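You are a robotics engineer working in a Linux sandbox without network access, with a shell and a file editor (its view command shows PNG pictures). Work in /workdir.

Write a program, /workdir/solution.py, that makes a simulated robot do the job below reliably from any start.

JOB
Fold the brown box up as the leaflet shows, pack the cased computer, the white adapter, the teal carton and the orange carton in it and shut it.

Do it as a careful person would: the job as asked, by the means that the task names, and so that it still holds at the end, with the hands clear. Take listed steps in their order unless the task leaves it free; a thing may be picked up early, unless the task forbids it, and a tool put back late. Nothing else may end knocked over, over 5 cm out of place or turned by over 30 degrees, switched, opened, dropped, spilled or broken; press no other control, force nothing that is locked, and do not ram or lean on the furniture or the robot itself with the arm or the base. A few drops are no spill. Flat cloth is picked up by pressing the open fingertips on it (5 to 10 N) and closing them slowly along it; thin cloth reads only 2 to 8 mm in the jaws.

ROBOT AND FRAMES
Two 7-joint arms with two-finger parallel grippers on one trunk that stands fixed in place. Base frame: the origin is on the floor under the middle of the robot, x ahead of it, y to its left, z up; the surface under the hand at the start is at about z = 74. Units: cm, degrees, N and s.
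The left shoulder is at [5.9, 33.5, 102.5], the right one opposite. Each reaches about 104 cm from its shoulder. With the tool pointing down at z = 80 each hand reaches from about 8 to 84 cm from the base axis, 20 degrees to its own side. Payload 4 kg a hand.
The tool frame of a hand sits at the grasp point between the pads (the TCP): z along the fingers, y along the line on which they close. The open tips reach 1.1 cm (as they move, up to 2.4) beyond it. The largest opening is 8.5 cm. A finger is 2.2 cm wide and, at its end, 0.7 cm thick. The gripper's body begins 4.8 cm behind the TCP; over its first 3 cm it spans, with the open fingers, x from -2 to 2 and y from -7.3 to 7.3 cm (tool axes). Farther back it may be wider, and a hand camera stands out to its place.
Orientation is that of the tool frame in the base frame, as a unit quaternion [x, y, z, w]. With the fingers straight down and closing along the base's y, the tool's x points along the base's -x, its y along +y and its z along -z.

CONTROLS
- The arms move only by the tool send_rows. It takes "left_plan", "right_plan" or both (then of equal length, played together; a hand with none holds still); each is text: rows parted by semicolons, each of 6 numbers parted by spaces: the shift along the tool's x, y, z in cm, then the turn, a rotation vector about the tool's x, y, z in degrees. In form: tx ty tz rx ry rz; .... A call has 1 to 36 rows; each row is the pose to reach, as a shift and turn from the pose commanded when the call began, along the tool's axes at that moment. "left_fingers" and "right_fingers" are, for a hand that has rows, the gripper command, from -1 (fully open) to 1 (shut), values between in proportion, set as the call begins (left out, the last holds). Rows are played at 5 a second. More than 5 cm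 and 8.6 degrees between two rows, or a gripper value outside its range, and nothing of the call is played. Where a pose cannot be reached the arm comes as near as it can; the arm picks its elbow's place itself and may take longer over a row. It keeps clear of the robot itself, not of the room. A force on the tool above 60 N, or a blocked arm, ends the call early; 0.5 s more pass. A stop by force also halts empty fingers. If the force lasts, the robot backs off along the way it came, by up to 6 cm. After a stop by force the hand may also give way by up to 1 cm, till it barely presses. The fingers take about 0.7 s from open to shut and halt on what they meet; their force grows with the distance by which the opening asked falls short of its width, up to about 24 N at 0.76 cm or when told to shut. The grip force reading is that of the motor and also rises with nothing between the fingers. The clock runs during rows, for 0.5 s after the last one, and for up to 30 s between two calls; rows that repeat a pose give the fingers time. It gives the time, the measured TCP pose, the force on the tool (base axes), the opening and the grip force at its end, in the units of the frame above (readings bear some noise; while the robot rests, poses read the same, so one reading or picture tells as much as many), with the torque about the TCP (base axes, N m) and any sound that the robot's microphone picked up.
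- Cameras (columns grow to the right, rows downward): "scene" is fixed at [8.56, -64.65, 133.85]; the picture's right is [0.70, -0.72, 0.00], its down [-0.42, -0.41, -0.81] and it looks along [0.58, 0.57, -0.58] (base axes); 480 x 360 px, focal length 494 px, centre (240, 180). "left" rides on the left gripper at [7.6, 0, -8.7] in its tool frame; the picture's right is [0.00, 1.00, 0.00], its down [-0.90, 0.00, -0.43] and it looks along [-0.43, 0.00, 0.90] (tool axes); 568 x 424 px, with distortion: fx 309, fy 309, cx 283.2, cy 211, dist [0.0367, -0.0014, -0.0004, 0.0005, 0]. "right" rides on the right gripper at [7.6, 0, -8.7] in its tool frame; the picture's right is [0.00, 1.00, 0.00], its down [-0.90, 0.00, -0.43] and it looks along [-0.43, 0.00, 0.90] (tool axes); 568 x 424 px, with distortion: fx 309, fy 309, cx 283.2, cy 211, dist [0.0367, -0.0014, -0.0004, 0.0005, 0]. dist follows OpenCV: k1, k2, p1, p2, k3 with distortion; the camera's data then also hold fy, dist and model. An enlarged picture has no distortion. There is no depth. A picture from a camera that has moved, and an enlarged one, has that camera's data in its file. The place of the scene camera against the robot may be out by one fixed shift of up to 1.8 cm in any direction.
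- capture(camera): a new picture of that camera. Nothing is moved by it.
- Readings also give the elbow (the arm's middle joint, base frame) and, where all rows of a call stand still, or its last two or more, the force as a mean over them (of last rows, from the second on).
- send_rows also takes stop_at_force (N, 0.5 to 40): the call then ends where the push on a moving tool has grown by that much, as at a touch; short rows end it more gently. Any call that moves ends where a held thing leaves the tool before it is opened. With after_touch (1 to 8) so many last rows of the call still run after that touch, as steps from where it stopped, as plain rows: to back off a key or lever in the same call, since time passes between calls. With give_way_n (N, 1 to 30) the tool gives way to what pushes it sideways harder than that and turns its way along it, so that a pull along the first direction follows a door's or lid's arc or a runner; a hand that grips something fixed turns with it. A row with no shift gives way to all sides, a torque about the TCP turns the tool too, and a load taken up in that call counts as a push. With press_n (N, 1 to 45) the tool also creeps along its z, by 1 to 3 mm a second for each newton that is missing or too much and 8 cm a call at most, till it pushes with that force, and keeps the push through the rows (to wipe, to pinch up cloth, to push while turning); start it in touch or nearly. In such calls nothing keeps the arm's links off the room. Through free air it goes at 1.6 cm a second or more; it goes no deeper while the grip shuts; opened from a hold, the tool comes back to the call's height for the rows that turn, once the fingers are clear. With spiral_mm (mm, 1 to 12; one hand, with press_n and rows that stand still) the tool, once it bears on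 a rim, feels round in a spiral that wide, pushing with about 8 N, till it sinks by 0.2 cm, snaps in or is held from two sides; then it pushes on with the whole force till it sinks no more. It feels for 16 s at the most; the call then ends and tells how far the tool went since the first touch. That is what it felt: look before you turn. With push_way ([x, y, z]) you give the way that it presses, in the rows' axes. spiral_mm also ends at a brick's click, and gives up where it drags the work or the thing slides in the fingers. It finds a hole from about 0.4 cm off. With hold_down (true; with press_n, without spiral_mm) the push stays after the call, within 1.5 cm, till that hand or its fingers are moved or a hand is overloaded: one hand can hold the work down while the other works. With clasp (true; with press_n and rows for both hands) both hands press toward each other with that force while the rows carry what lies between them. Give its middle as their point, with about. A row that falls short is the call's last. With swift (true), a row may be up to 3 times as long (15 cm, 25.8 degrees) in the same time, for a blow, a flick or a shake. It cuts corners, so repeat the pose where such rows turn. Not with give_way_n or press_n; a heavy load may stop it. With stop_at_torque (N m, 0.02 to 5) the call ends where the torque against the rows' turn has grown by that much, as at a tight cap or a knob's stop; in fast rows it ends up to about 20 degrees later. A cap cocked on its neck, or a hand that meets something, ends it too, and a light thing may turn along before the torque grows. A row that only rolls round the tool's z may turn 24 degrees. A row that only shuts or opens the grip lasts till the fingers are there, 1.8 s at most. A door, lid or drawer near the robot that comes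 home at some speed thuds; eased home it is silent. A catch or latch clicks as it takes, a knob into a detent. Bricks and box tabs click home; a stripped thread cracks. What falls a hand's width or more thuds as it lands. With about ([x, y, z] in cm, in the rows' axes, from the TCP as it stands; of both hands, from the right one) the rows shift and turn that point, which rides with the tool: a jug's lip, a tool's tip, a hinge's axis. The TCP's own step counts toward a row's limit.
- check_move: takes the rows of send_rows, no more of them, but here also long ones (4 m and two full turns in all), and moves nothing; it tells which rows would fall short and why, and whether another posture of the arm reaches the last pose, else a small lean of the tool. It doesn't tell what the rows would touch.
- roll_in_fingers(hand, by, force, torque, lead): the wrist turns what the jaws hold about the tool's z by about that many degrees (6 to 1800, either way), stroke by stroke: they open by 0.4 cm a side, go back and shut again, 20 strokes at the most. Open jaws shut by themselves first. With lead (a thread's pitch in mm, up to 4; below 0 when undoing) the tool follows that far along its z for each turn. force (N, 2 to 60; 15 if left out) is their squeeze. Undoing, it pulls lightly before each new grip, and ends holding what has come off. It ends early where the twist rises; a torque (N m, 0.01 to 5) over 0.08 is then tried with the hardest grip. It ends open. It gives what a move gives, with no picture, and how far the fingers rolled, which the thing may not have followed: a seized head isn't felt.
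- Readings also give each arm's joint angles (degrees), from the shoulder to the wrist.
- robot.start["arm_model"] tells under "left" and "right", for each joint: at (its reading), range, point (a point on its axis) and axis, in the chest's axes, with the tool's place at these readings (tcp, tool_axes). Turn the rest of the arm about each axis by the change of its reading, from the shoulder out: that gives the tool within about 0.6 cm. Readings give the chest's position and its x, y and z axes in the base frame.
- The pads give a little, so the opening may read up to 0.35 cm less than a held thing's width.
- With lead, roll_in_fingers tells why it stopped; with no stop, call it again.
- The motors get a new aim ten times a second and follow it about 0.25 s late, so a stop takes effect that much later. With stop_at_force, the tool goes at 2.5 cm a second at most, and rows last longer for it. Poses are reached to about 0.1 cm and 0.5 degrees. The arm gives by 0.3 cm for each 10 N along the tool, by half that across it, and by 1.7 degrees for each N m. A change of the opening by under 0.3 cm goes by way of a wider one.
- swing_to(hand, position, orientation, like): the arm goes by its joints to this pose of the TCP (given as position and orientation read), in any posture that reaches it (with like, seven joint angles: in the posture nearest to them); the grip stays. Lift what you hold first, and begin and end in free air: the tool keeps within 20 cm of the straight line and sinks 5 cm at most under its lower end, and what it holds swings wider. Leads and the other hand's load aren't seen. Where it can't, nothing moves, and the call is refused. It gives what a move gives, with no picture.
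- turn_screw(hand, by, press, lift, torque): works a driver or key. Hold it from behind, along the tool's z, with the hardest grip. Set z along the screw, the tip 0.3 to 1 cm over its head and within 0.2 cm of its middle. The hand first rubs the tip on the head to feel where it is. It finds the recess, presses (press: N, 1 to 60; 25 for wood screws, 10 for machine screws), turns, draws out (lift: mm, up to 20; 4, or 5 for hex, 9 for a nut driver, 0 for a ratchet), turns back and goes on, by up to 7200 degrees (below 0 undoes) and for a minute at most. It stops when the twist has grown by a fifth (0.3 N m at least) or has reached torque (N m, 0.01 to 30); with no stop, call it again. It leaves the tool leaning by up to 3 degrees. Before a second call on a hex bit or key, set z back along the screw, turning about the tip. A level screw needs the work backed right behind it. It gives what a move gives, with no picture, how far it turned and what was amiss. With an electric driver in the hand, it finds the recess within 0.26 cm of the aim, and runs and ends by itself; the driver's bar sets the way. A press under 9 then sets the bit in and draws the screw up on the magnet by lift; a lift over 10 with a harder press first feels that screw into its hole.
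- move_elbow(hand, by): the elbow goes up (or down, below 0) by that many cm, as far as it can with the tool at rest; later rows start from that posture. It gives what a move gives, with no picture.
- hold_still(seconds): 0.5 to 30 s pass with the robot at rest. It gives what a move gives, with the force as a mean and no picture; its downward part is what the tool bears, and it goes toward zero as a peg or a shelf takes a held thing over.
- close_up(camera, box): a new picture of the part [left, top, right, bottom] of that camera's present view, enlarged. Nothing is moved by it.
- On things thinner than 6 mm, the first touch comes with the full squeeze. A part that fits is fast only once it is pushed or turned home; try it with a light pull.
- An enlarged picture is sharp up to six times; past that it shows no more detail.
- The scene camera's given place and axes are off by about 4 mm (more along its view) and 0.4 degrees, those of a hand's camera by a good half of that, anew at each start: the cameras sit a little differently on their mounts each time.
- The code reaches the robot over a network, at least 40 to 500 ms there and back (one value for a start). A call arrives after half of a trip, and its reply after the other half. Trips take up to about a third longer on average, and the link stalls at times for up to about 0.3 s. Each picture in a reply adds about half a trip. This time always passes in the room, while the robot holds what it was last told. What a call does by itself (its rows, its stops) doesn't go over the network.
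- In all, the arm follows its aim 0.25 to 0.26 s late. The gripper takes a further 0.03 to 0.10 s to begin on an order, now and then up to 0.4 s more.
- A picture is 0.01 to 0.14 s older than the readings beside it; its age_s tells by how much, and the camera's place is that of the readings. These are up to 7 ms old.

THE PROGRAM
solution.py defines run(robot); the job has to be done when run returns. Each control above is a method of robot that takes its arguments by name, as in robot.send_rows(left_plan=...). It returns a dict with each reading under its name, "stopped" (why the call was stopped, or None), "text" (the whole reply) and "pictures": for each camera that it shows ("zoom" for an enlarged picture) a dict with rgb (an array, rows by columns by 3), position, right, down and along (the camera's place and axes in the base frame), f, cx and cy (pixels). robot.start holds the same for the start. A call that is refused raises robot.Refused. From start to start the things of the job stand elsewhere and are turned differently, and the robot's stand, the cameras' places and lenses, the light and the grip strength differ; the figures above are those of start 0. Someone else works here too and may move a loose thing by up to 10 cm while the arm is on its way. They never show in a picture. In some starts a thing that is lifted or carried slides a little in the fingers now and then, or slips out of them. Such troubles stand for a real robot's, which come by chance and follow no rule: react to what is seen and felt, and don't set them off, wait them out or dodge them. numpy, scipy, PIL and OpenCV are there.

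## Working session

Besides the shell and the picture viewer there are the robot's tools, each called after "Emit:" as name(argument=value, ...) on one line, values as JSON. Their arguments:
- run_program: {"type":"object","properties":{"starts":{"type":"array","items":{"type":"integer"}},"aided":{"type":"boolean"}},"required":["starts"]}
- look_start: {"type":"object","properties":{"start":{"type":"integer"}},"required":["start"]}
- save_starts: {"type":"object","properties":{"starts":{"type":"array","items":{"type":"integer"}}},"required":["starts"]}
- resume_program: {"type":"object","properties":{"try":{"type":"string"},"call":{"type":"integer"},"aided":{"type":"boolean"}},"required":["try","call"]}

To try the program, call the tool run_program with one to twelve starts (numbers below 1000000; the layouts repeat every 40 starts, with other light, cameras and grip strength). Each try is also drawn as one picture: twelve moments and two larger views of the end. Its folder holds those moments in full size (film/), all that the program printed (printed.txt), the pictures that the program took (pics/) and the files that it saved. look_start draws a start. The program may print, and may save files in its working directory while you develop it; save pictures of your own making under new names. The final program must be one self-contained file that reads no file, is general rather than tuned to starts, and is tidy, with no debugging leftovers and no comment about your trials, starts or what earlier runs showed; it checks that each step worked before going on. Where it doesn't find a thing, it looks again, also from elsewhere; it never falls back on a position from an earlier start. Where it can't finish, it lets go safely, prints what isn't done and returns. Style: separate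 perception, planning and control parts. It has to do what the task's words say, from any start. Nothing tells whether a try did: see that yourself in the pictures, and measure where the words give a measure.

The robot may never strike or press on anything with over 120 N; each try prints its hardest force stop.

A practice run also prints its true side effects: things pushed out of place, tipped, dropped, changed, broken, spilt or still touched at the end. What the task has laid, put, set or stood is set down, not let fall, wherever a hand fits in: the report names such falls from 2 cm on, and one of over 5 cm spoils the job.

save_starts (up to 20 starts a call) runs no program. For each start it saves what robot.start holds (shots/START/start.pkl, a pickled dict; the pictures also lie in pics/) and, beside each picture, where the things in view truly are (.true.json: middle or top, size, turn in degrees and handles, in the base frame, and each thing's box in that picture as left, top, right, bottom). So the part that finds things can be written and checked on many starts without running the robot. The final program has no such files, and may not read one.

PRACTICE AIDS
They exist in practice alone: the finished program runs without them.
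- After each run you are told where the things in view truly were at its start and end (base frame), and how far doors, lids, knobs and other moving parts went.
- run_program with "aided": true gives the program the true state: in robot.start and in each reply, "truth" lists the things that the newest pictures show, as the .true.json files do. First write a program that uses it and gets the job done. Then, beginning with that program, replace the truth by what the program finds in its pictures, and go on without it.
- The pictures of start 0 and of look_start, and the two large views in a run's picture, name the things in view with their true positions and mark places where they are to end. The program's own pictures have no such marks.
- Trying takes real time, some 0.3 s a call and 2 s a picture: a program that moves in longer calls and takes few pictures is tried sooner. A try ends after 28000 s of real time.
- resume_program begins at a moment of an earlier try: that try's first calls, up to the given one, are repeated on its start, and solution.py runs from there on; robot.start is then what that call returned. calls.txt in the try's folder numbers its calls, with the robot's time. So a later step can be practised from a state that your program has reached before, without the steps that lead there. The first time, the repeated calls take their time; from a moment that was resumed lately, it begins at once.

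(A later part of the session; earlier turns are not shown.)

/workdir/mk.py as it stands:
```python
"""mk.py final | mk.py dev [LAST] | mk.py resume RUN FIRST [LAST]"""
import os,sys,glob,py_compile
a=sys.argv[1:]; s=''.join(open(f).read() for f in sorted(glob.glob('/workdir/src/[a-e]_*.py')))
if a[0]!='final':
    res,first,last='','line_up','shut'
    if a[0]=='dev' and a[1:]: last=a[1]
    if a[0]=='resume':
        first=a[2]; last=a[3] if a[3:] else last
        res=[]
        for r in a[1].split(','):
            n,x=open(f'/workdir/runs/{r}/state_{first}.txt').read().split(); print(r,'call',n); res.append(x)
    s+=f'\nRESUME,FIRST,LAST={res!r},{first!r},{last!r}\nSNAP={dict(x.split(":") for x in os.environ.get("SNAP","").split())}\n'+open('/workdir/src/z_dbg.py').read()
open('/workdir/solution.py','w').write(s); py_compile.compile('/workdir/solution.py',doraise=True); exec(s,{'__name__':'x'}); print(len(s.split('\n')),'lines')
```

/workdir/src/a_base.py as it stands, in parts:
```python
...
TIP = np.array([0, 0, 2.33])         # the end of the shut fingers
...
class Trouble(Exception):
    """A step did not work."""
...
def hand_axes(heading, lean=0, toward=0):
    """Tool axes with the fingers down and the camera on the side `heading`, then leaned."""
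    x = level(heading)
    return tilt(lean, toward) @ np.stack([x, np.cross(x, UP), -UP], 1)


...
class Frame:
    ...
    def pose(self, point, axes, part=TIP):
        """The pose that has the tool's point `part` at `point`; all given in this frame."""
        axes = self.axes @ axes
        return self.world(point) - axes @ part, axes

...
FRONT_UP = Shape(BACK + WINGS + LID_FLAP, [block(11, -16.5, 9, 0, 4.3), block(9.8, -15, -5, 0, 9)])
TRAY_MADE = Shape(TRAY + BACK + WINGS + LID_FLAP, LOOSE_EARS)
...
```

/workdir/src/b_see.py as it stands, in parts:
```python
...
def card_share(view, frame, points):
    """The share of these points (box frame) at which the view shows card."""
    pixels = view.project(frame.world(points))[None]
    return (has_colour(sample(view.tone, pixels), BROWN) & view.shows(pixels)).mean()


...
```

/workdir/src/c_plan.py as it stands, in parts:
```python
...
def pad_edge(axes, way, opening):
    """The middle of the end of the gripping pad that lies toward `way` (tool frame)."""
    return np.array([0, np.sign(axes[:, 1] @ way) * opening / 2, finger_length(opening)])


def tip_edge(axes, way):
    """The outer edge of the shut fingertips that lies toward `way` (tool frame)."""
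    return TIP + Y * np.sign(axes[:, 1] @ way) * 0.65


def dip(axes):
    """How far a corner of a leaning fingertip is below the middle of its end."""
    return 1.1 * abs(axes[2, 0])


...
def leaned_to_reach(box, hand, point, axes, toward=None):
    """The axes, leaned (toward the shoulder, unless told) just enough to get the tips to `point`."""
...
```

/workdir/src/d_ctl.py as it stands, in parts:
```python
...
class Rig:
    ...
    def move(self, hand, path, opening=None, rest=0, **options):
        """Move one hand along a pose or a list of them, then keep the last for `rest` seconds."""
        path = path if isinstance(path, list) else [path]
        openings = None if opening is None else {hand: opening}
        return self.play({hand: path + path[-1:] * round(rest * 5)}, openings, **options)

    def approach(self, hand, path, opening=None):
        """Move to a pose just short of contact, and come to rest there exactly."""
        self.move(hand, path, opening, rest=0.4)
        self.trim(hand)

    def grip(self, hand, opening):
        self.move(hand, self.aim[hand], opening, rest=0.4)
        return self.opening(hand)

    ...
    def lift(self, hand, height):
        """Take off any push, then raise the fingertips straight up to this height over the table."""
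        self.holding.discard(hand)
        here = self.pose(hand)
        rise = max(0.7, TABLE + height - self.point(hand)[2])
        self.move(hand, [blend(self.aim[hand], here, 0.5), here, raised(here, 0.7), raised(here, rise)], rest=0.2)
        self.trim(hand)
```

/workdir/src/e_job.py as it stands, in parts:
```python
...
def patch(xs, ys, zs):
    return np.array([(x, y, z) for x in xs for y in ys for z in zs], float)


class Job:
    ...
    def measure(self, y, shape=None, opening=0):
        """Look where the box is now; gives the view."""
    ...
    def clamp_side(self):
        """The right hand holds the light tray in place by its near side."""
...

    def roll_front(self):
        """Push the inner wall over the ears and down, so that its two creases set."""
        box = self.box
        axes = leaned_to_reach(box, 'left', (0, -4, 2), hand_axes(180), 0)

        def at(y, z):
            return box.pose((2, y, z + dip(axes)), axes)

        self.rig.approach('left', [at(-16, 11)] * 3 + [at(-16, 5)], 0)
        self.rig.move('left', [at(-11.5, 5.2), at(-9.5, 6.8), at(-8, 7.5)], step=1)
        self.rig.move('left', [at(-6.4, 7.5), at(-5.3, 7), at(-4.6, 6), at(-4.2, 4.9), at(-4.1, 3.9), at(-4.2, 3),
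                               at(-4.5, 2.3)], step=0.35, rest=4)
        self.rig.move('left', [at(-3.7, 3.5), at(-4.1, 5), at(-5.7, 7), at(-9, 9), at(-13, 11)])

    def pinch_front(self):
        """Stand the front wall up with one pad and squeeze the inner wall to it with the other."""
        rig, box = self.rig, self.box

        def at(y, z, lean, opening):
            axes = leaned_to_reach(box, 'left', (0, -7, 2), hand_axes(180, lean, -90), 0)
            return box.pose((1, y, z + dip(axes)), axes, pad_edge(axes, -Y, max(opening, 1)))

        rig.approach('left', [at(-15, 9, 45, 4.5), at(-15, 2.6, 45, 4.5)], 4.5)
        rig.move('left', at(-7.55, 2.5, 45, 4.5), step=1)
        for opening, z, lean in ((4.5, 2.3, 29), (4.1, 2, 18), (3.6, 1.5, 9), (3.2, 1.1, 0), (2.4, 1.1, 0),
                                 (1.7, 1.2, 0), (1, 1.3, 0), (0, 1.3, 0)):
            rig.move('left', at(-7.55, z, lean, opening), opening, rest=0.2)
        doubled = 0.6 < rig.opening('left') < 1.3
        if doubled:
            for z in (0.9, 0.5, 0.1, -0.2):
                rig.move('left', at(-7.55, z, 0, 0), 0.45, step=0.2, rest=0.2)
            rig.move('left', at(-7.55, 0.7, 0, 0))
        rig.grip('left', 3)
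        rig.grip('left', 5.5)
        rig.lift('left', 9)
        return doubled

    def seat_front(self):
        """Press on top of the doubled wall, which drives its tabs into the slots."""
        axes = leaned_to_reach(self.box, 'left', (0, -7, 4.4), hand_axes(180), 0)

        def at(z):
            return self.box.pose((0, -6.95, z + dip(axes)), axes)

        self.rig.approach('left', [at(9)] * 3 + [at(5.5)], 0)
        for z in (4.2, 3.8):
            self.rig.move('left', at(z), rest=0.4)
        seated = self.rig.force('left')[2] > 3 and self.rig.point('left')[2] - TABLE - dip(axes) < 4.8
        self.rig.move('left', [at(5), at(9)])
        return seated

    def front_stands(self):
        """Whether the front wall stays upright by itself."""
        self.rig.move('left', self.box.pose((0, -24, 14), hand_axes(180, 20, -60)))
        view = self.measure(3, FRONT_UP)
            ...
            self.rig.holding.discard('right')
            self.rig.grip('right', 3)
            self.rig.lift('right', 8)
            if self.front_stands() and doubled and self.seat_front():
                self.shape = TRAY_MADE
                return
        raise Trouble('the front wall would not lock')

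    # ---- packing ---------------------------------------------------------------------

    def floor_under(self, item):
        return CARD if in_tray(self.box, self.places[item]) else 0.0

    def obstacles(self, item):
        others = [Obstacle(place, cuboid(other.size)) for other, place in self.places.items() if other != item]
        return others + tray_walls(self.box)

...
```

```bash
cd /workdir; grep -v 'look\|fit_box' runs/048_start0/trace.txt | cut -c1-150 | sed -n 7,70p
```

```text
129 t345 lock_front.roll_front.approach L [1.8 -16.1 5. ] F[0 0 0] o0.00 rhold0 
130 t348 lock_front.roll_front L [2. -7.7 7.6] F[0 -2 -1] o0.00 rhold-0 IW3 WT20 FW85 RFE89 LFE88
131 t356 lock_front.roll_front L [1.9 -3.9 3.3] F[1 -1 16] o0.00 rhold-0 box[48.8,-20.3,74.1]-177t0 IW94 WT29 FW91 RFE98 LFE93 LS81
132 t359 lock_front.roll_front L [1.9 -4. 2.8] F[0 1 7] o0.00 rhold0 IW98 WT32 RFE90
133 t362 lock_front.roll_front L [1.8 -12.9 11. ] F[0 0 0] o0.00 rhold0 box[48.7,-20.0,74.2]-176t0 RFE87 IW54 WT17 FW52 LFE81
134 t365 lock_front.pinch_front.approach L [0.8 -13.2 4.1] F[0 0 -1] o4.49 rhold0 
135 t368 lock_front.pinch_front L [1.1 -5.9 4. ] F[-1 -4 1] o4.57 rhold0 box[48.7,-20.3,74.2]-176t0 WT20 IW62 FW85 RFE89 LFE88 LS78
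136 t369 lock_front.pinch_front L [1.2 -5.4 3.3] F[-1 -2 1] o4.57 rhold-0 WT24 IW72 FW90 LFE93
137 t370 lock_front.pinch_front L [1.1 -5.5 3. ] F[0 -3 6] o4.13 rhold0 IW85 RFE93
138 t372 lock_front.pinch_front L [1.1 -5.6 2.6] F[1 -3 11] o3.70 rhold-1 IW96 RFE98 LS81
139 t374 lock_front.pinch_front L [1.1 -5.8 2.2] F[1 -5 16] o3.43 rhold0 IW103 WT29 RFE95
140 t376 lock_front.pinch_front L [1.1 -6.2 1.8] F[0 -1 9] o2.83 rhold1 IW111 WT33 RFE90 LFE89 LS84
141 t377 lock_front.pinch_front L [1.1 -6.5 1.7] F[1 -2 6] o2.09 rhold1 WT38 IW118
142 t379 lock_front.pinch_front L [1.1 -6.9 1.6] F[0 0 3] o1.45 rhold0 WT43 IW124 LS86
143 t380 lock_front.pinch_front L [1.1 -7.1 1.5] F[0 -2 3] o0.98 rhold0 WT54
144 t382 lock_front.pinch_front L [1.1 -7.1 1.5] F[0 -5 7] o0.93 rhold-1 WT58 IW121
145 t384 lock_front.pinch_front L [1.1 -7.1 1.5] F[2 -5 14] o0.93 rhold-0 
146 t385 lock_front.pinch_front L [1.1 -7.1 1.3] F[4 -9 17] o0.93 rhold0 WT60
147 t387 lock_front.pinch_front L [1.1 -7.1 1. ] F[2 -7 17] o0.93 rhold0 IW119
148 t388 lock_front.pinch_front L [1.1 -7.1 1. ] F[-1 -4 5] o0.93 rhold1 
149 t390 lock_front.pinch_front.grip L [1.2 -7.1 1.1] F[0 1 1] o3.06 rhold0 box[48.7,-19.9,74.1]-176t0 IW108 WT49 FW88
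150 t392 lock_front.pinch_front.grip L [1.1 -7.2 1. ] F[0 0 0] o5.51 rhold0 IW71 FW56 WT33 RFE87 LFE81 LS80
151 t394 lock_front.pinch_front.lift L [1.5 -7. 9. ] F[1 0 0] o5.47 rhold0 FW52
152 t396 lock_front.grip R [9.6 -0.6 1.4] F[0 0 0] o2.99 RS82
153 t398 lock_front.lift R [9.6 -0.6 7.8] F[1 0 0] o2.99 
154 t400 lock_front.front_stands L [-0.4 -24.2 14. ] F[1 1 -1] o5.47 
155 t404 front_stands.measure.view_box R [4.2 3. 17.9] F[0 0 0] o0.00 
    card_share 1.00
157 t408 lock_front.clamp_side.approach R [10.1 -0.6 7.1] F[0 0 0] o3.48 
158 t410 lock_front.clamp_side R [9.7 -0.6 1.1] F[-1 0 0] o3.48 
159 t411 lock_front.clamp_side.grip R [9.7 -0.6 1.2] F[0 0 0] o0.27 RS90
160 t414 lock_front.roll_front.approach L [1.8 -16.2 5. ] F[0 0 0] o0.02 rhold-0 
161 t417 lock_front.roll_front L [2.1 -8.1 7.6] F[0 0 0] o0.02 rhold0 
162 t425 lock_front.roll_front L [2.2 -4.6 2.4] F[0 0 0] o0.02 rhold-0 
163 t428 lock_front.roll_front L [2.2 -4.6 2.4] F[0 0 0] o0.02 rhold0 
164 t430 lock_front.roll_front L [2.2 -13.2 11.3] F[0 0 0] o0.02 rhold0 
165 t434 lock_front.pinch_front.approach L [1.1 -13.4 4.2] F[0 0 0] o4.59 rhold0 
166 t436 lock_front.pinch_front L [0.8 -5.9 3.8] F[0 -5 2] o4.59 rhold-0 box[48.7,-20.5,74.2]-177t0 FW81 LFE87
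167 t438 lock_front.pinch_front L [0.9 -5.5 3.1] F[-1 -3 0] o4.53 rhold1 WT28 IW75 FW85 RFE89
168 t440 lock_front.pinch_front L [0.8 -5.4 2.7] F[0 -3 3] o4.16 rhold0 WT32 IW82 FW89 LFE92
169 t442 lock_front.pinch_front L [0.9 -5.6 2. ] F[-1 -4 5] o3.97 rhold0 IW90 LFE89
170 t443 lock_front.pinch_front L [0.9 -5.8 1.7] F[0 -5 7] o3.54 rhold0 IW100 LS82
171 t445 lock_front.pinch_front L [1. -6.2 1.3] F[0 0 3] o3.12 rhold1 box[48.6,-20.1,74.2]-176t0 IW110 WT30
172 t446 lock_front.pinch_front L [1.1 -6.5 1.1] F[-1 1 0] o2.89 rhold2 IW114 LS84
173 t448 lock_front.pinch_front L [1. -6.8 1.3] F[1 1 0] o1.91 rhold2 box[48.6,-20.1,74.6]-176t2 IW121 RS92 WT42
174 t450 lock_front.pinch_front L [1. -7. 1.3] F[0 -3 0] o0.90 rhold1 box[48.6,-20.4,74.6]-177t2 WT58 LS87
175 t451 lock_front.pinch_front L [1. -7. 1.1] F[-1 -4 3] o0.98 rhold1 
176 t453 lock_front.pinch_front L [0.9 -6.9 0.9] F[2 -4 6] o0.98 rhold1 box[48.6,-20.5,74.2]-177t0
177 t454 lock_front.pinch_front L [0.9 -6.9 0.8] F[3 -5 10] o0.98 rhold0 
178 t456 lock_front.pinch_front L [0.9 -6.9 0.8] F[4 -6 14] o0.98 rhold-0 WT60
179 t457 lock_front.pinch_front L [0.9 -7. 0.8] F[2 -3 1] o0.98 rhold-0 
180 t459 lock_front.pinch_front.grip L [0.9 -6.8 0.8] F[1 1 1] o3.02 rhold0 box[48.6,-19.9,74.1]-175t0 IW104 RS90 FW87 WT46
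181 t460 lock_front.pinch_front.grip L [0.9 -6.9 0.8] F[0 0 0] o5.56 rhold0 IW72 FW60 WT33 LFE82 LS80
182 t462 lock_front.pinch_front.lift L [0.9 -6.9 9.3] F[0 0 0] o5.54 rhold1 RFE87 FW52
183 t464 lock_front.grip R [9.7 -0.6 1.2] F[0 0 0] o3.00 RS82
184 t466 lock_front.lift R [9.7 -0.5 8.1] F[0 0 0] o3.00 
185 t468 lock_front.front_stands L [0. -24.1 13.8] F[0 0 -1] o5.54 
186 t472 front_stands.measure.view_box R [4.1 2.8 17.7] F[0 0 0] o0.00 
    card_share 1.00
188 t477 lock_front.clamp_side.approach R [10.1 -0.6 6.8] F[0 0 0] o3.47 
189 t478 lock_front.clamp_side R [9.6 -0.7 1.1] F[0 0 1] o3.47 
190 t480 lock_front.clamp_side.grip R [9.6 -0.7 1.1] F[0 0 0] o0.28 RS90
191 t482 lock_front.roll_front.approach L [2.1 -16.1 4.6] F[0 0 0] o0.01 rhold0 
192 t485 lock_front.roll_front L [2.1 -7.8 7.7] F[1 0 0] o0.01 rhold0 
```

```bash
cd /workdir && python3 - <<'E'
p='src/e_job.py'; s=open(p).read()
a=s.index("    def pinch_front(self):"); b=s.index("    # ---- packing")
s=s[:a]+'''    def pinch_front(self):
        """Stand the front wall up with one pad and squeeze the inner wall to it with the other."""
        rig, box = self.rig, self.box

        def at(y, z, lean, opening):
            axes = leaned_to_reach(box, 'left', (-2, -7, 2), hand_axes(180, lean, -90), 0)
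            return box.pose((-2, y, z + dip(axes)), axes, pad_edge(axes, -Y, max(opening, 1)))

        rig.approach('left', [at(-15, 9, 45, 4.5), at(-15, 2.6, 45, 4.5)], 4.5)
        rig.move('left', at(-7.55, 2.5, 45, 4.5), step=1)
        for opening, z, lean in ((4.5, 2.3, 29), (4.1, 2, 18), (3.6, 1.5, 9), (3.2, 0.6, 0), (2.4, 0.55, 0),
                                 (1.7, 0.55, 0), (1, 0.55, 0), (0, 0.55, 0)):
            rig.move('left', at(-7.55, z, lean, opening), opening, rest=0.2)
        return 0.6 < rig.opening('left') < 1.3

    def seat_front(self):
        """While the left hand keeps the wall doubled, the right one presses its tabs into their slots."""
        rig, axes = self.rig, hand_axes(90, 42, 70)

        def at(y, z):
            return self.box.pose((7, y, z), axes, TIP + X * 1.1)

        rig.grip('left', 0.6)
        rig.approach('right', [at(-1, 8), at(-6.6, 7), at(-6.6, 5.5)], 0)
        for z in (4.6, 4.2, 3.9, 3.6, 3.3):
            rig.move('right', at(-6.6, z), step=0.2, rest=0.4)
        rig.move('right', at(-6.6, 3.9), rest=1)
        rig.grip('left', 2.5)
        rig.move('right', [at(-6.6, 5), at(-6.6, 8), at(2, 11)])

    def front_stands(self):
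        """Whether the front wall stays upright by itself."""
        self.rig.move('left', self.box.pose((0, -24, 14), hand_axes(180, 20, -60)))
        view = self.measure(3, FRONT_UP)
        return card_share(view, self.box, patch(range(-7, 8), (-10.5, -11), [0])) < 0.3

    def lock_front(self):
        rig = self.rig
        self.measure(9, FRONT_UP)
        for attempt in range(5):
            self.clamp_side()
            self.roll_front()
            doubled = self.pinch_front()
            rig.holding.discard('right')
            rig.grip('right', 3)
            rig.lift('right', 8)
            if doubled:
                self.seat_front()
            rig.grip('left', 3)
            rig.grip('left', 5.5)
            rig.lift('left', 9)
            if self.front_stands() and doubled:
                self.shape = TRAY_MADE
                return
        raise Trouble('the front wall would not lock')

'''+s[b:]
open(p,'w').write(s)
E
sed -i 's/for attempt in range(5):/for attempt in range(2):/' src/e_job.py; python3 mk.py resume 045_start0,045_start23 lock_front
```

```text
045_start0 call 123
045_start23 call 110
1560 lines
```

Emit:
resume_program(try="runs/045_start0", call=123, aided=true)

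```text
start 0: the program ran to its end; ended at 477 s after 61 calls; force stops 0; side effects: none; picture: runs/049_start0/film.png
truly, at the start (base frame, cm): brown box middle [49.6, -11.1, 74.1], turned -154.0 degrees; cased computer middle [79.0, 18.3, 75.3], turned 165.0 degrees; brown box inside top [49.7, -11.3, 74.3], turned -154.0 degrees; white adapter middle [52.9, 12.7, 75.2], turned 13.0 degrees; teal carton middle [62.9, 14.1, 75.2], turned -100.0 degrees; orange carton middle [51.7, 21.7, 75.1], turned 161.0 degrees; brown box back wall middle [53.8, -19.6, 74.1], turned to -0.0 degrees (shut 90.0, open 0.0); brown box right back ear middle [43.3, -24.7, 74.1], turned to 0.0 degrees (shut 90.0, open 0.0); brown box lid middle [57.7, -27.7, 74.1], turned to 0.0 degrees (shut 90.0, open 0.0); brown box left back ear middle [64.3, -14.5, 74.1], turned to 0.0 degrees (shut 90.0, open 0.0); brown box right side middle [39.1, -16.3, 74.1], turned to 0.0 degrees (shut 90.0, open 0.0); brown box left side middle [60.2, -6.0, 74.1], turned to 0.0 degrees (shut 90.0, open 0.0); brown box front wall middle [45.5, -2.6, 74.1], turned to -0.0 degrees (shut 90.0, open 0.0); brown box right lid wing middle [48.2, -32.6, 74.1], turned to 0.0 degrees (shut 90.0, open 0.0); brown box left lid wing middle [67.5, -23.2, 74.1], turned to 0.0 degrees (shut 90.0, open 0.0); brown box wall top middle [44.4, -0.5, 74.1], turned to -0.0 degrees (shut 90.0, open 0.0)
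truly, at the end (base frame, cm): brown box middle [48.7, -21.7, 74.2], turned -176.0 degrees; cased computer middle [79.0, 18.3, 75.3], turned 165.0 degrees; brown box inside top [48.7, -21.8, 74.3], turned -176.0 degrees; white adapter middle [52.9, 12.7, 75.2], turned 13.0 degrees; orange carton middle [51.7, 21.7, 75.1], turned 161.0 degrees; brown box right back ear middle [41.5, -29.5, 76.5], turned to 82.7 degrees (shut 90.0, open 0.0); brown box right side middle [38.7, -22.3, 76.2], turned to 81.5 degrees (shut 90.0, open 0.0); brown box inner wall middle [48.1, -13.3, 79.1], turned to 71.9 degrees (shut 90.0, open 0.0); brown box right front ear middle [40.8, -15.0, 76.5], turned to 86.4 degrees (shut 90.0, open 0.0); brown box wall top middle [48.0, -11.7, 77.7], turned to 24.6 degrees (shut 90.0, open 0.0); brown box front wall middle [48.1, -13.0, 75.8], turned to 52.2 degrees (shut 90.0, open 0.0); brown box back wall middle [49.3, -31.1, 74.2], turned to -0.0 degrees (shut 90.0, open 0.0); brown box left back ear middle [56.9, -28.5, 76.6], turned to 82.0 degrees (shut 90.0, open 0.0); brown box left front ear middle [55.6, -13.7, 76.6], turned to 81.0 degrees (shut 90.0, open 0.0); brown box left side middle [58.6, -21.0, 76.2], turned to 79.9 degrees (shut 90.0, open 0.0); brown box lid middle [49.9, -40.0, 74.1], turned to 0.0 degrees (shut 90.0, open 0.0)
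truly, parts that move: brown box back wall turns from 90 (shut) to 0 (open) degrees: -0 at the start, -0.5 to 0.5 on the way, -0 at the end; brown box right back ear turns from 90 (shut) to 0 (open) degrees: 0 at the start, 0 to 82.8 on the way, 82.7 at the end; brown box lid turns from 90 (shut) to 0 (open) degrees: 0 at the start, -0.1 to 0.4 on the way, 0 at the end; brown box left back ear turns from 90 (shut) to 0 (open) degrees: 0 at the start, 0 to 82.3 on the way, 82 at the end; brown box right side turns from 90 (shut) to 0 (open) degrees: 0 at the start, 0 to 90.3 on the way, 81.5 at the end; brown box left side turns from 90 (shut) to 0 (open) degrees: 0 at the start, 0 to 87.2 on the way, 79.9 at the end; brown box front wall turns from 90 (shut) to 0 (open) degrees: -0 at the start, -0 to 91 on the way, 52.2 at the end; brown box right lid wing turns from 90 (shut) to 0 (open) degrees: 0 at the start, 0 to 0.1 on the way, 0.1 at the end
Stopped: the front wall would not lock. Not done: lock the front wall, pack the four things, move the tray to the middle, fold the back wall and the flap, fold the wings, raise the lid, shut the lid.
```

```bash
cd /workdir; grep -v 'look\|fit_box' runs/049_start0/trace.txt | cut -c1-170 | sed -n 9,70p
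```

```text
131 t356 lock_front.roll_front L [1.8 -3.9 3.3] F[1 -1 16] o0.00 rhold-0 box[48.8,-20.3,74.1]-177t0 IW93 WT29 FW91 RFE98 LFE93 LS81
132 t359 lock_front.roll_front L [1.9 -4. 2.8] F[0 1 6] o0.00 rhold0 IW97 WT32 RFE90
133 t360 lock_front.roll_front L [1.7 -13. 11.1] F[-1 0 0] o0.00 rhold0 box[48.7,-19.9,74.2]-176t0 RFE87 IW54 WT17 FW52 LFE81
134 t364 lock_front.pinch_front.approach L [-2.2 -13.2 4.2] F[0 0 -1] o4.49 rhold0 
135 t366 lock_front.pinch_front L [-2. -5.9 3.9] F[-1 -4 1] o4.57 rhold0 box[48.7,-20.2,74.2]-177t0 WT20 IW63 FW85 LFE88 RFE89 LS78
136 t368 lock_front.pinch_front L [-1.9 -5.5 3.3] F[0 -2 2] o4.52 rhold-0 WT24 IW73 FW90 LFE93
137 t370 lock_front.pinch_front L [-1.9 -5.4 3.1] F[0 0 2] o4.44 rhold0 |stopped in row 3 (left hand): the held thing left the tool; the commanded pose is now the measure
138 t371 lock_front.pinch_front L [-2. -5.5 2.7] F[0 -2 1] o4.14 rhold-0 |stopped in row 2 (left hand): the held thing left the tool; the commanded pose is now the measur
139 t372 lock_front.pinch_front L [-2. -5.6 2.7] F[0 1 2] o4.12 rhold6 
140 t374 lock_front.pinch_front L [-2. -5.7 2.4] F[2 -1 9] o3.66 rhold2 IW97 FW91 LFE92
141 t375 lock_front.pinch_front L [-2.1 -6. 0.8] F[1 -1 5] o3.33 rhold4 IW107 LFE90 LS83
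142 t376 lock_front.pinch_front L [-2. -6.3 0.6] F[1 3 1] o3.06 rhold5 box[48.7,-20.0,74.1]-175t0 IW113
143 t378 lock_front.pinch_front L [-2. -6.6 0.4] F[2 3 0] o2.90 rhold4 IW117
144 t379 lock_front.pinch_front L [-1.9 -6.9 0.5] F[1 5 -1] o2.67 rhold4 box[48.7,-19.6,74.3]-175t1 IW120
145 t380 lock_front.pinch_front L [-1.9 -7. 0.5] F[2 3 -1] o2.08 rhold5 IW125 WT33 LS86
146 t383 lock_front.grip R [9.6 -0.6 1.6] F[0 0 0] o2.99 box[48.7,-20.3,74.4]-175t1 IW123 WT56
147 t385 lock_front.lift R [9.6 -0.6 7.9] F[-1 0 0] o2.99 
148 t387 lock_front.grip L [-2. -7. 0.7] F[0 0 0] o3.08 box[48.7,-19.4,74.1]-175t0 IW104 FW87 WT40 RS87
149 t389 lock_front.grip L [-2. -7. 0.7] F[0 0 0] o5.56 box[48.7,-20.3,74.2]-176t0 FW56 IW72 WT29 LFE81 RS82 RFE86 LS80
150 t391 lock_front.lift L [-1.6 -7. 9.1] F[-1 0 0] o5.56 FW52
151 t394 lock_front.front_stands L [-0.2 -23.8 14.2] F[0 0 0] o5.56 
152 t398 front_stands.measure.view_box R [4. 2.8 17.8] F[0 0 0] o0.00 
    card_share 1.00
154 t402 lock_front.clamp_side.approach R [10. -0.5 7.1] F[0 0 0] o3.47 
155 t403 lock_front.clamp_side R [9.5 -0.4 1.4] F[1 0 0] o3.47 
156 t405 lock_front.clamp_side.grip R [9.6 -0.4 1.4] F[0 0 0] o0.29 RS90
157 t408 lock_front.roll_front.approach L [1.5 -16.2 5.2] F[0 0 0] o0.00 rhold0 
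158 t411 lock_front.roll_front L [2. -7.8 7.4] F[-1 -1 0] o0.00 rhold-1 
159 t419 lock_front.roll_front L [2.1 -4.4 2.2] F[0 0 0] o0.00 rhold0 
160 t422 lock_front.roll_front L [2.1 -4.4 2.2] F[0 0 0] o0.00 rhold0 
161 t425 lock_front.roll_front L [2.2 -12.9 11. ] F[0 0 0] o0.00 rhold-0 
162 t428 lock_front.pinch_front.approach L [-1.9 -12.8 3.8] F[0 0 0] o4.53 rhold0 
163 t431 lock_front.pinch_front L [-2. -6.2 4.1] F[0 -3 0] o4.56 rhold-0 box[48.7,-20.7,74.2]-177t0 FW75 LFE85 RFE89 LS78
164 t432 lock_front.pinch_front L [-1.9 -6. 3.3] F[-1 -3 0] o4.56 rhold1 
165 t434 lock_front.pinch_front L [-2. -5.8 3. ] F[2 -3 6] o4.38 rhold0 IW83 WT23 FW81 LFE91
166 t436 lock_front.pinch_front L [-1.9 -5.9 2.2] F[0 -1 4] o3.81 rhold0 IW97 WT27 LFE88 LS85
167 t437 lock_front.pinch_front L [-2. -6.3 0.9] F[-1 -4 0] o4.11 rhold1 |stopped in row 3 (left hand): the held thing left the tool; the commanded pose is now the measur
168 t438 lock_front.pinch_front L [-2.1 -6.1 0.8] F[0 -4 4] o4.34 rhold4 FW83 WT11
169 t440 lock_front.pinch_front L [-2.1 -6.4 0.8] F[0 -4 4] o3.95 rhold4 IW76
170 t441 lock_front.pinch_front L [-2.1 -6.7 0.8] F[-2 -4 2] o3.89 rhold3 FW78 WT14 IW78
171 t442 lock_front.pinch_front L [-2.1 -7.1 0.7] F[-1 -2 2] o3.85 rhold5 FW73 WT16 LFE85
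172 t448 lock_front.pinch_front L [-2. -7.2 0.7] F[-1 -3 2] o3.85 rhold5 
173 t451 lock_front.grip R [9.6 -0.3 1.5] F[0 1 0] o3.01 box[48.6,-21.6,74.3]-176t1 RS82 FW58 WT24 IW85 LFE81 RFE86
174 t453 lock_front.lift R [9.5 -0.3 8.1] F[-1 0 0] o3.01 
175 t460 lock_front.grip L [-1.9 -7.1 0.5] F[0 0 0] o3.76 
176 t461 lock_front.grip L [-2. -7.1 0.5] F[0 0 0] o5.56 FW52 IW72
177 t463 lock_front.lift L [-1.7 -6.9 9.1] F[0 0 0] o5.56 
178 t465 lock_front.front_stands L [0.1 -24. 13.9] F[0 0 1] o5.56 
179 t469 front_stands.measure.view_box R [4.4 2.9 17.6] F[0 0 0] o0.01 
    card_share 1.00
TROUBLE the front wall would not lock
181 t471 let_go.grip L [0.2 -25.3 13.9] F[0 0 0] o7.08 
182 t473 let_go.lift L [0.1 -25.3 19.9] F[0 -1 -1] o7.08 
183 t475 let_go.grip R [4.2 1.7 17.6] F[0 0 0] o1.50 
184 t477 let_go.lift R [4.2 1.6 19.9] F[0 0 1] o1.50 
```

```bash
cd /workdir && python3 - <<'E'
p='src/e_job.py'; s=open(p).read()
a=s.index("    def roll_front(self):"); b=s.index("    def pinch_front(self):")
s=s[:a]+'''    def crease_front(self):
        """Press just beyond the top of the front wall, so that the crease there sets."""
        box = self.box
        axes = leaned_to_reach(box, 'left', (0, -4, 2), hand_axes(180), 0)

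        def at(y, z):
            return box.pose((2, y, z + dip(axes)), axes)

        self.rig.approach('left', [at(-16, 11)] * 3 + [at(-16, 5)], 0)
        self.rig.move('left', [at(-11.5, 4.9), at(-9.5, 5.7), at(-8.2, 6.1)], step=1)
        self.rig.move('left', [at(-7.2, 6), at(-6.5, 5.6), at(-6.1, 5), at(-6.2, 3.8)], step=0.3, rest=3)
        self.rig.move('left', [at(-6.4, 5.5), at(-9, 6.5), at(-13, 6.5)], step=1.5)

    def roll_front(self):
        """Take the inner wall by its end over the ears and down, without leaning on the ears."""
        box = self.box

        def at(y, z, lean):
            axes = leaned_to_reach(box, 'left', (0, -4, 2), hand_axes(180, lean, -90), 0)
            return box.pose((2, y, z + dip(axes)), axes, tip_edge(axes, -Y))

        self.rig.approach('left', at(-13, 6.2, 45), 0)
        self.rig.move('left', [at(-9.3, 6.4, 45), at(-7.2, 6.6, 45)], step=1)
        for place in ((-5.3, 6.1, 40), (-4.6, 5.2, 35), (-4.8, 4.2, 28), (-5, 3, 20)):
            self.rig.move('left', at(*place), step=0.4)
        self.rig.move('left', at(-5.3, 1.9, 12), step=0.4, rest=4)
        self.rig.move('left', [at(-4.4, 3.5, 12), at(-4.6, 5.5, 20), at(-6, 8, 30), at(-13, 10, 45)])

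'''+s[b:]
s=s.replace('''(3.2, 0.6, 0), (2.4, 0.55, 0),
                                 (1.7, 0.55, 0), (1, 0.55, 0), (0, 0.55, 0)):
            rig.move('left', at(-7.55, z, lean, opening), opening, rest=0.2)
''','''(3.2, 1.1, 0), (2.4, 0.9, 0),
                                 (1.7, 0.8, 0), (1, 0.8, 0), (0, 0.8, 0)):
            rig.move('left', at(-7.55, z, lean, opening), opening, rest=0.2)
        rig.move('left', rig.aim['left'], rest=1)
''')
s=s.replace('''            self.clamp_side()
            self.roll_front()
''','''            self.clamp_side()
            if attempt == 0:
                self.crease_front()
            self.roll_front()
''')
open(p,'w').write(s)
E
python3 mk.py resume 045_start0,045_start23 lock_front
```

```text
045_start0 call 123
045_start23 call 110
1577 lines
```

Emit:
resume_program(try="runs/045_start0", call=123, aided=true)

```text
start 0: the program ran to its end; ended at 485 s after 73 calls; force stops 0; side effects: none; picture: runs/050_start0/film.png
truly, at the start (base frame, cm): brown box middle [49.6, -11.1, 74.1], turned -154.0 degrees; cased computer middle [79.0, 18.3, 75.3], turned 165.0 degrees; brown box inside top [49.7, -11.3, 74.3], turned -154.0 degrees; white adapter middle [52.9, 12.7, 75.2], turned 13.0 degrees; teal carton middle [62.9, 14.1, 75.2], turned -100.0 degrees; orange carton middle [51.7, 21.7, 75.1], turned 161.0 degrees; brown box back wall middle [53.8, -19.6, 74.1], turned to -0.0 degrees (shut 90.0, open 0.0); brown box right back ear middle [43.3, -24.7, 74.1], turned to 0.0 degrees (shut 90.0, open 0.0); brown box lid middle [57.7, -27.7, 74.1], turned to 0.0 degrees (shut 90.0, open 0.0); brown box left back ear middle [64.3, -14.5, 74.1], turned to 0.0 degrees (shut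 90.0, open 0.0); brown box right side middle [39.1, -16.3, 74.1], turned to 0.0 degrees (shut 90.0, open 0.0); brown box left side middle [60.2, -6.0, 74.1], turned to 0.0 degrees (shut 90.0, open 0.0); brown box front wall middle [45.5, -2.6, 74.1], turned to -0.0 degrees (shut 90.0, open 0.0); brown box right lid wing middle [48.2, -32.6, 74.1], turned to 0.0 degrees (shut 90.0, open 0.0); brown box left lid wing middle [67.5, -23.2, 74.1], turned to 0.0 degrees (shut 90.0, open 0.0); brown box wall top middle [44.4, -0.5, 74.1], turned to -0.0 degrees (shut 90.0, open 0.0)
truly, at the end (base frame, cm): brown box middle [48.6, -20.7, 74.2], turned -176.0 degrees; cased computer middle [79.0, 18.3, 75.3], turned 165.0 degrees; brown box inside top [48.6, -20.9, 74.3], turned -176.0 degrees; white adapter middle [52.9, 12.7, 75.2], turned 13.0 degrees; orange carton middle [51.7, 21.7, 75.1], turned 161.0 degrees; brown box right back ear middle [41.7, -28.6, 76.3], turned to 82.6 degrees (shut 90.0, open 0.0); brown box right side middle [38.9, -21.4, 76.2], turned to 88.2 degrees (shut 90.0, open 0.0); brown box wall top middle [48.1, -13.6, 78.3], turned to 76.2 degrees (shut 90.0, open 0.0); brown box right front ear middle [40.9, -14.1, 76.3], turned to 89.5 degrees (shut 90.0, open 0.0); brown box inner wall middle [48.1, -14.0, 76.4], turned to 102.5 degrees (shut 90.0, open 0.0); brown box front wall middle [48.1, -13.3, 76.2], turned to 89.5 degrees (shut 90.0, open 0.0); brown box back wall middle [49.2, -30.2, 74.2], turned to -0.0 degrees (shut 90.0, open 0.0); brown box left back ear middle [56.5, -27.6, 76.3], turned to 82.0 degrees (shut 90.0, open 0.0); brown box left side middle [58.3, -20.0, 76.2], turned to 88.2 degrees (shut 90.0, open 0.0); brown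 box left front ear middle [55.2, -13.1, 76.3], turned to 89.5 degrees (shut 90.0, open 0.0); brown box lid middle [49.9, -39.1, 74.1], turned to 0.0 degrees (shut 90.0, open 0.0)
truly, parts that move: brown box back wall turns from 90 (shut) to 0 (open) degrees: -0 at the start, -0.5 to 0.5 on the way, -0 at the end; brown box right back ear turns from 90 (shut) to 0 (open) degrees: 0 at the start, 0 to 82.8 on the way, 82.6 at the end; brown box lid turns from 90 (shut) to 0 (open) degrees: 0 at the start, -0.5 to 0.1 on the way, 0 at the end; brown box left back ear turns from 90 (shut) to 0 (open) degrees: 0 at the start, 0 to 82.3 on the way, 82 at the end; brown box right side turns from 90 (shut) to 0 (open) degrees: 0 at the start, 0 to 90.5 on the way, 88.2 at the end; brown box left side turns from 90 (shut) to 0 (open) degrees: 0 at the start, 0 to 91 on the way, 88.2 at the end; brown box front wall turns from 90 (shut) to 0 (open) degrees: -0 at the start, -0 to 91.5 on the way, 89.5 at the end; brown box right lid wing turns from 90 (shut) to 0 (open) degrees: 0 at the start, 0 to 0.5 on the way, 0.5 at the end
Stopped: the front wall would not lock. Not done: lock the front wall, pack the four things, move the tray to the middle, fold the back wall and the flap, fold the wings, raise the lid, shut the lid.
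```

```bash
cd /workdir; grep -v 'look\|fit_box' runs/050_start0/trace.txt | cut -c1-150 | sed -n 7,75p
```

```text
129 t345 lock_front.crease_front.approach L [1.9 -16.2 5. ] F[0 0 0] o0.00 rhold0 
130 t348 lock_front.crease_front L [1.9 -7.9 6.2] F[-1 -2 0] o0.00 rhold-0 IW2 WT19 FW88 RFE89 LFE90
131 t355 lock_front.crease_front L [1.8 -5.8 4.8] F[0 -2 14] o0.00 rhold-0 box[48.8,-20.5,74.2]-177t0 IW9 WT71 FW92 RFE108 LFE107 LS84
132 t357 lock_front.crease_front L [1.8 -12.8 6.7] F[0 -1 0] o0.00 rhold-1 box[48.7,-20.0,74.2]-176t0 IW2 WT37 RFE87 FW52 LFE81 LS80
133 t360 lock_front.roll_front.approach L [1.8 -12.4 6.7] F[0 0 0] o0.00 rhold0 
134 t362 lock_front.roll_front L [2.1 -6.7 7.2] F[0 -2 0] o0.00 rhold0 WT42 FW80 RFE89 LFE87
135 t364 lock_front.roll_front L [2.1 -4.9 6.6] F[0 -2 0] o0.00 rhold0 WT49 FW90 LFE98
136 t366 lock_front.roll_front L [2.1 -4.1 5.8] F[-1 -3 3] o0.00 rhold0 box[48.8,-20.3,74.1]-176t0 IW10 WT59 RFE101 LFE101
137 t367 lock_front.roll_front L [2.2 -4. 4.9] F[-1 1 5] o0.00 rhold0 WT76 RFE90 LS86
138 t369 lock_front.roll_front L [2.2 -4.1 3.7] F[0 1 6] o0.00 rhold0 box[48.8,-20.0,74.2]-176t0 WT96 LFE93 LS90
139 t374 lock_front.roll_front L [2.2 -4.3 2.9] F[0 1 11] o0.00 rhold0 IW29 WT99 LFE90
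140 t377 lock_front.roll_front L [2.1 -12.4 10.2] F[-1 0 0] o0.00 rhold-0 RFE87 IW13 WT56 FW52 LFE81 LS80
141 t380 lock_front.pinch_front.approach L [-1.8 -13.1 4. ] F[0 0 0] o4.51 rhold0 
142 t383 lock_front.pinch_front L [-2.1 -6.1 3.9] F[-1 0 1] o4.51 rhold0 WT64 FW83 LFE96 RFE89
143 t384 lock_front.pinch_front L [-2.2 -5.7 3.4] F[0 0 3] o4.46 rhold0 WT70 IW18 FW90 LFE108 LS84
144 t386 lock_front.pinch_front L [-2.2 -5.7 2.7] F[0 0 2] o4.16 rhold0 WT86 LFE103 LS91
145 t387 lock_front.pinch_front L [-2.2 -5.9 2.2] F[0 -1 5] o3.72 rhold0 WT97 IW26 LFE92
146 t389 lock_front.pinch_front L [-2.2 -6. 1.6] F[0 -1 7] o3.24 rhold-0 IW39
147 t390 lock_front.pinch_front L [-2.2 -6.4 1.4] F[0 2 3] o2.61 rhold-0 |stopped in row 2 (left hand): the held thing left the tool; the commanded po
148 t391 lock_front.pinch_front L [-2.1 -6.3 1.2] F[0 -2 6] o2.52 rhold3 IW54 LFE90
149 t393 lock_front.pinch_front L [-2. -6.5 1.1] F[0 2 6] o2.24 rhold3 IW61
150 t394 lock_front.pinch_front L [-2. -6.7 1.1] F[0 3 5] o2.10 rhold3 WT93 IW67
151 t395 lock_front.pinch_front L [-2. -6.7 1.1] F[0 3 6] o2.10 rhold3 
152 t397 lock_front.pinch_front L [-2. -6.7 1.1] F[1 3 6] o2.10 rhold3 WT90 IW70
153 t400 lock_front.grip R [9.8 -0.5 1.5] F[0 0 0] o2.98 LS89
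154 t402 lock_front.lift R [9.9 -0.5 8.1] F[1 0 0] o2.98 IW72
155 t404 lock_front.grip L [-2.1 -6.8 1.2] F[0 1 2] o3.01 box[48.6,-19.5,74.1]-176t0 IW63 WT84 FW87
156 t405 lock_front.grip L [-2.1 -6.9 1.1] F[0 0 0] o5.53 box[48.6,-20.4,74.1]-176t0 IW41 FW55 WT57 LFE81 RS82 RFE86 LS80
157 t407 lock_front.lift L [-2. -6.9 9.1] F[-1 1 0] o5.50 FW52
158 t409 lock_front.front_stands L [-0. -24.2 14. ] F[0 1 0] o5.50 
159 t413 front_stands.measure.view_box R [4.2 2.9 17.8] F[0 0 0] o0.00 
    card_share 1.00
161 t418 lock_front.clamp_side.approach R [10. -0.7 6.9] F[-1 0 0] o3.49 
162 t419 lock_front.clamp_side R [9.6 -0.3 1.3] F[0 0 1] o3.49 
163 t421 lock_front.clamp_side.grip R [9.6 -0.3 1.3] F[0 0 0] o0.27 RS90
164 t423 lock_front.roll_front.approach L [1.9 -12.7 6.2] F[0 1 0] o0.02 rhold-0 
165 t425 lock_front.roll_front L [2.1 -6.5 7.2] F[0 0 1] o0.02 rhold0 
166 t427 lock_front.roll_front L [2. -4.5 7. ] F[0 1 1] o0.02 rhold1 
167 t429 lock_front.roll_front L [1.9 -3.9 5.9] F[1 -1 0] o0.02 rhold0 
168 t430 lock_front.roll_front L [2. -4.2 4.9] F[0 0 0] o0.02 rhold0 
169 t432 lock_front.roll_front L [2. -4.3 3.6] F[0 1 0] o0.02 rhold-0 
170 t437 lock_front.roll_front L [2. -4.5 2.4] F[0 0 0] o0.02 rhold-0 FW49 WT60
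171 t440 lock_front.roll_front L [2.2 -12.5 10.8] F[0 -1 0] o0.02 rhold-1 WT57
172 t442 lock_front.pinch_front.approach L [-1.6 -13.4 4.2] F[-1 0 0] o4.54 rhold0 
173 t444 lock_front.pinch_front L [-2.7 -5.8 4. ] F[-1 -4 1] o4.63 rhold-0 box[48.6,-21.1,74.2]-178t0 WT53 FW78 LFE91 RFE89
174 t446 lock_front.pinch_front L [-2.5 -5.3 3.4] F[-1 -2 1] o4.56 rhold-0 FW87 LFE102
175 t447 lock_front.pinch_front L [-2.5 -5.2 3.3] F[0 -5 9] o4.12 rhold-0 WT50 IW50 FW91 LFE108 RFE108 LS84
176 t448 lock_front.pinch_front L [-2.4 -5.5 2.1] F[0 0 2] o3.92 rhold0 |stopped in row 3 (left hand): the held thing left the tool; the commanded pos
177 t450 lock_front.pinch_front L [-2.2 -5.8 1.8] F[-2 -2 2] o3.70 rhold0 box[48.4,-20.7,74.2]-177t0 IW56
178 t451 lock_front.pinch_front L [-2.1 -6. 1.4] F[0 -1 -1] o3.24 rhold0 |stopped in row 3 (left hand): the held thing left the tool; the commanded po
179 t452 lock_front.pinch_front L [-2.2 -6. 1.4] F[-1 -3 4] o3.29 rhold0 
180 t454 lock_front.pinch_front L [-2.1 -6.4 0.8] F[-1 -3 1] o2.67 rhold4 IW76 WT78
181 t456 lock_front.pinch_front L [-2.1 -6.7 0.8] F[1 -2 0] o2.06 rhold2 IW78 WT85 LFE90 LS88
182 t457 lock_front.pinch_front L [-2.1 -7.1 0.9] F[1 0 1] o1.82 rhold2 box[48.6,-20.4,74.3]-176t1 IW89 WT78
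183 t458 lock_front.pinch_front L [-2. -7.1 0.9] F[1 -1 0] o1.74 rhold3 
184 t460 lock_front.pinch_front L [-2.1 -7.1 0.9] F[0 -2 0] o1.74 rhold3 
185 t462 lock_front.grip R [9.7 -0.5 1.2] F[0 0 0] o3.00 box[48.6,-20.8,74.4]-176t0 IW109 WT72
186 t464 lock_front.lift R [9.7 -0.7 8. ] F[0 1 0] o3.00 
187 t466 lock_front.grip L [-2. -7.1 0.9] F[0 0 0] o3.01 IW103 WT76
188 t468 lock_front.grip L [-2. -7.1 0.9] F[0 0 0] o5.57 
189 t470 lock_front.lift L [-1.8 -7.1 9.1] F[-1 -1 0] o5.57 
190 t472 lock_front.front_stands L [-0.2 -23.8 13.9] F[0 0 0] o5.57 
191 t476 front_stands.measure.view_box R [4.2 3.3 17.7] F[0 0 0] o0.03 
    card_share 0.00
TROUBLE the front wall would not lock
193 t479 let_go.grip L [-0.2 -23.9 13.9] F[0 0 0] o7.21 
194 t481 let_go.lift L [-0.1 -24.3 19.7] F[0 0 -1] o7.21 
195 t483 let_go.grip R [4.1 3.1 17.6] F[0 0 0] o1.46 
196 t484 let_go.lift R [4.1 3. 20.1] F[0 0 1] o1.46 
```

```bash
cd /workdir && python3 - <<'E'
p='src/e_job.py'; s=open(p).read()
a=s.index("    def crease_front(self):"); b=s.index("    def pinch_front(self):")
s=s[:a]+'''    def over_front(self, y, z):
        axes = leaned_to_reach(self.box, 'left', (0, -4, 2), hand_axes(180), 0)
        return self.box.pose((2, y, z + dip(axes)), axes)

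    def roll_front(self):
        """Push the inner wall over the ears and down, so that its crease sets."""
        at = self.over_front
        self.rig.approach('left', [at(-16, 11)] * 3 + [at(-16, 5)], 0)
        self.rig.move('left', [at(-11.5, 5.2), at(-9.5, 6.8), at(-8, 7.5)], step=1)
        self.rig.move('left', [at(-6.4, 7.5), at(-5.3, 7), at(-4.6, 6), at(-4.2, 4.9), at(-4.1, 3.9), at(-4.2, 3),
                               at(-4.5, 2.3)], step=0.35, rest=4)
        self.rig.move('left', [at(-3.7, 3.5), at(-4.1, 5), at(-5.7, 7), at(-9, 8.5), at(-13, 8.5)])

    def crease_front(self):
        """Press just beyond the top of the front wall, so that the crease there sets too."""
        at = self.over_front
        self.rig.approach('left', [at(-14, 10), at(-14, 4.5)], 0)
        self.rig.move('left', [at(-10.5, 4.6), at(-8.6, 5.4), at(-7.4, 5.6)], step=0.7)
        for place in ((-6.6, 5.3), (-6.4, 4.7)):
            self.rig.move('left', at(*place), step=0.3)
        self.rig.move('left', at(-6.5, 4.0), step=0.3, rest=3)
        self.rig.move('left', [at(-6.6, 5.5), at(-8, 7.5), at(-13, 8.5)], step=1.5)

'''+s[b:]
s=s.replace('''        rig.move('left', rig.aim['left'], rest=1)
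        return 0.6 < rig.opening('left') < 1.3
''','')
s=s.replace('''            if attempt == 0:
                self.crease_front()
            self.roll_front()
            doubled = self.pinch_front()
            rig.holding.discard('right')
            rig.grip('right', 3)
            rig.lift('right', 8)
''','''            if attempt == 0:
                self.roll_front()
            self.crease_front()
            self.pinch_front()
            rig.holding.discard('right')
            rig.grip('right', 3)
            rig.lift('right', 8)
            doubled = 0.6 < rig.opening('left') < 1.3
''')
open(p,'w').write(s)
E
python3 mk.py resume 045_start0,045_start23 lock_front
```

```text
045_start0 call 123
045_start23 call 110
1571 lines
```

Emit:
resume_program(try="runs/045_start0", call=123, aided=true)

```text
start 0: the program ran to its end; ended at 517 s after 89 calls; force stops 0; side effects: none; picture: runs/051_start0/film.png
truly, at the start (base frame, cm): brown box middle [49.6, -11.1, 74.1], turned -154.0 degrees; cased computer middle [79.0, 18.3, 75.3], turned 165.0 degrees; brown box inside top [49.7, -11.3, 74.3], turned -154.0 degrees; white adapter middle [52.9, 12.7, 75.2], turned 13.0 degrees; teal carton middle [62.9, 14.1, 75.2], turned -100.0 degrees; orange carton middle [51.7, 21.7, 75.1], turned 161.0 degrees; brown box back wall middle [53.8, -19.6, 74.1], turned to -0.0 degrees (shut 90.0, open 0.0); brown box right back ear middle [43.3, -24.7, 74.1], turned to 0.0 degrees (shut 90.0, open 0.0); brown box lid middle [57.7, -27.7, 74.1], turned to 0.0 degrees (shut 90.0, open 0.0); brown box left back ear middle [64.3, -14.5, 74.1], turned to 0.0 degrees (shut 90.0, open 0.0); brown box right side middle [39.1, -16.3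, 74.1], turned to 0.0 degrees (shut 90.0, open 0.0); brown box left side middle [60.2, -6.0, 74.1], turned to 0.0 degrees (shut 90.0, open 0.0); brown box front wall middle [45.5, -2.6, 74.1], turned to -0.0 degrees (shut 90.0, open 0.0); brown box right lid wing middle [48.2, -32.6, 74.1], turned to 0.0 degrees (shut 90.0, open 0.0); brown box left lid wing middle [67.5, -23.2, 74.1], turned to 0.0 degrees (shut 90.0, open 0.0); brown box wall top middle [44.4, -0.5, 74.1], turned to -0.0 degrees (shut 90.0, open 0.0)
truly, at the end (base frame, cm): brown box middle [48.4, -20.7, 74.2], turned -176.0 degrees; cased computer middle [79.0, 18.3, 75.3], turned 165.0 degrees; brown box inside top [48.5, -20.8, 74.3], turned -176.0 degrees; white adapter middle [52.9, 12.7, 75.2], turned 13.0 degrees; orange carton middle [51.7, 21.7, 75.1], turned 161.0 degrees; brown box right back ear middle [41.3, -28.6, 76.5], turned to 82.6 degrees (shut 90.0, open 0.0); brown box right side middle [38.5, -21.4, 76.2], turned to 81.5 degrees (shut 90.0, open 0.0); brown box inner wall middle [47.9, -12.7, 78.7], turned to 71.5 degrees (shut 90.0, open 0.0); brown box right front ear middle [40.5, -14.0, 76.6], turned to 86.4 degrees (shut 90.0, open 0.0); brown box wall top middle [47.8, -10.8, 77.8], turned to 38.9 degrees (shut 90.0, open 0.0); brown box back wall middle [49.1, -30.1, 74.2], turned to -0.0 degrees (shut 90.0, open 0.0); brown box left back ear middle [56.7, -27.5, 76.6], turned to 82.0 degrees (shut 90.0, open 0.0); brown box front wall middle [47.8, -12.0, 75.8], turned to 52.6 degrees (shut 90.0, open 0.0); brown box left side middle [58.4, -20.0, 76.2], turned to 80.0 degrees (shut 90.0, open 0.0); brown box left front ear middle [55.4, -12.7, 76.6], turned to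 80.9 degrees (shut 90.0, open 0.0); brown box lid middle [49.7, -39.1, 74.2], turned to -0.0 degrees (shut 90.0, open 0.0)
truly, parts that move: brown box back wall turns from 90 (shut) to 0 (open) degrees: -0 at the start, -0.7 to 0.2 on the way, -0 at the end; brown box right back ear turns from 90 (shut) to 0 (open) degrees: 0 at the start, 0 to 82.8 on the way, 82.6 at the end; brown box lid turns from 90 (shut) to 0 (open) degrees: 0 at the start, -0.1 to 0.2 on the way, -0 at the end; brown box left back ear turns from 90 (shut) to 0 (open) degrees: 0 at the start, 0 to 82.3 on the way, 82 at the end; brown box right side turns from 90 (shut) to 0 (open) degrees: 0 at the start, 0 to 91 on the way, 81.5 at the end; brown box left side turns from 90 (shut) to 0 (open) degrees: 0 at the start, 0 to 89.4 on the way, 80 at the end; brown box front wall turns from 90 (shut) to 0 (open) degrees: -0 at the start, -0 to 91.3 on the way, 52.6 at the end; brown box right lid wing turns from 90 (shut) to 0 (open) degrees: 0 at the start, 0 to 0.3 on the way, 0.3 at the end
Stopped: the front wall would not lock. Not done: lock the front wall, pack the four things, move the tray to the middle, fold the back wall and the flap, fold the wings, raise the lid, shut the lid.
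```

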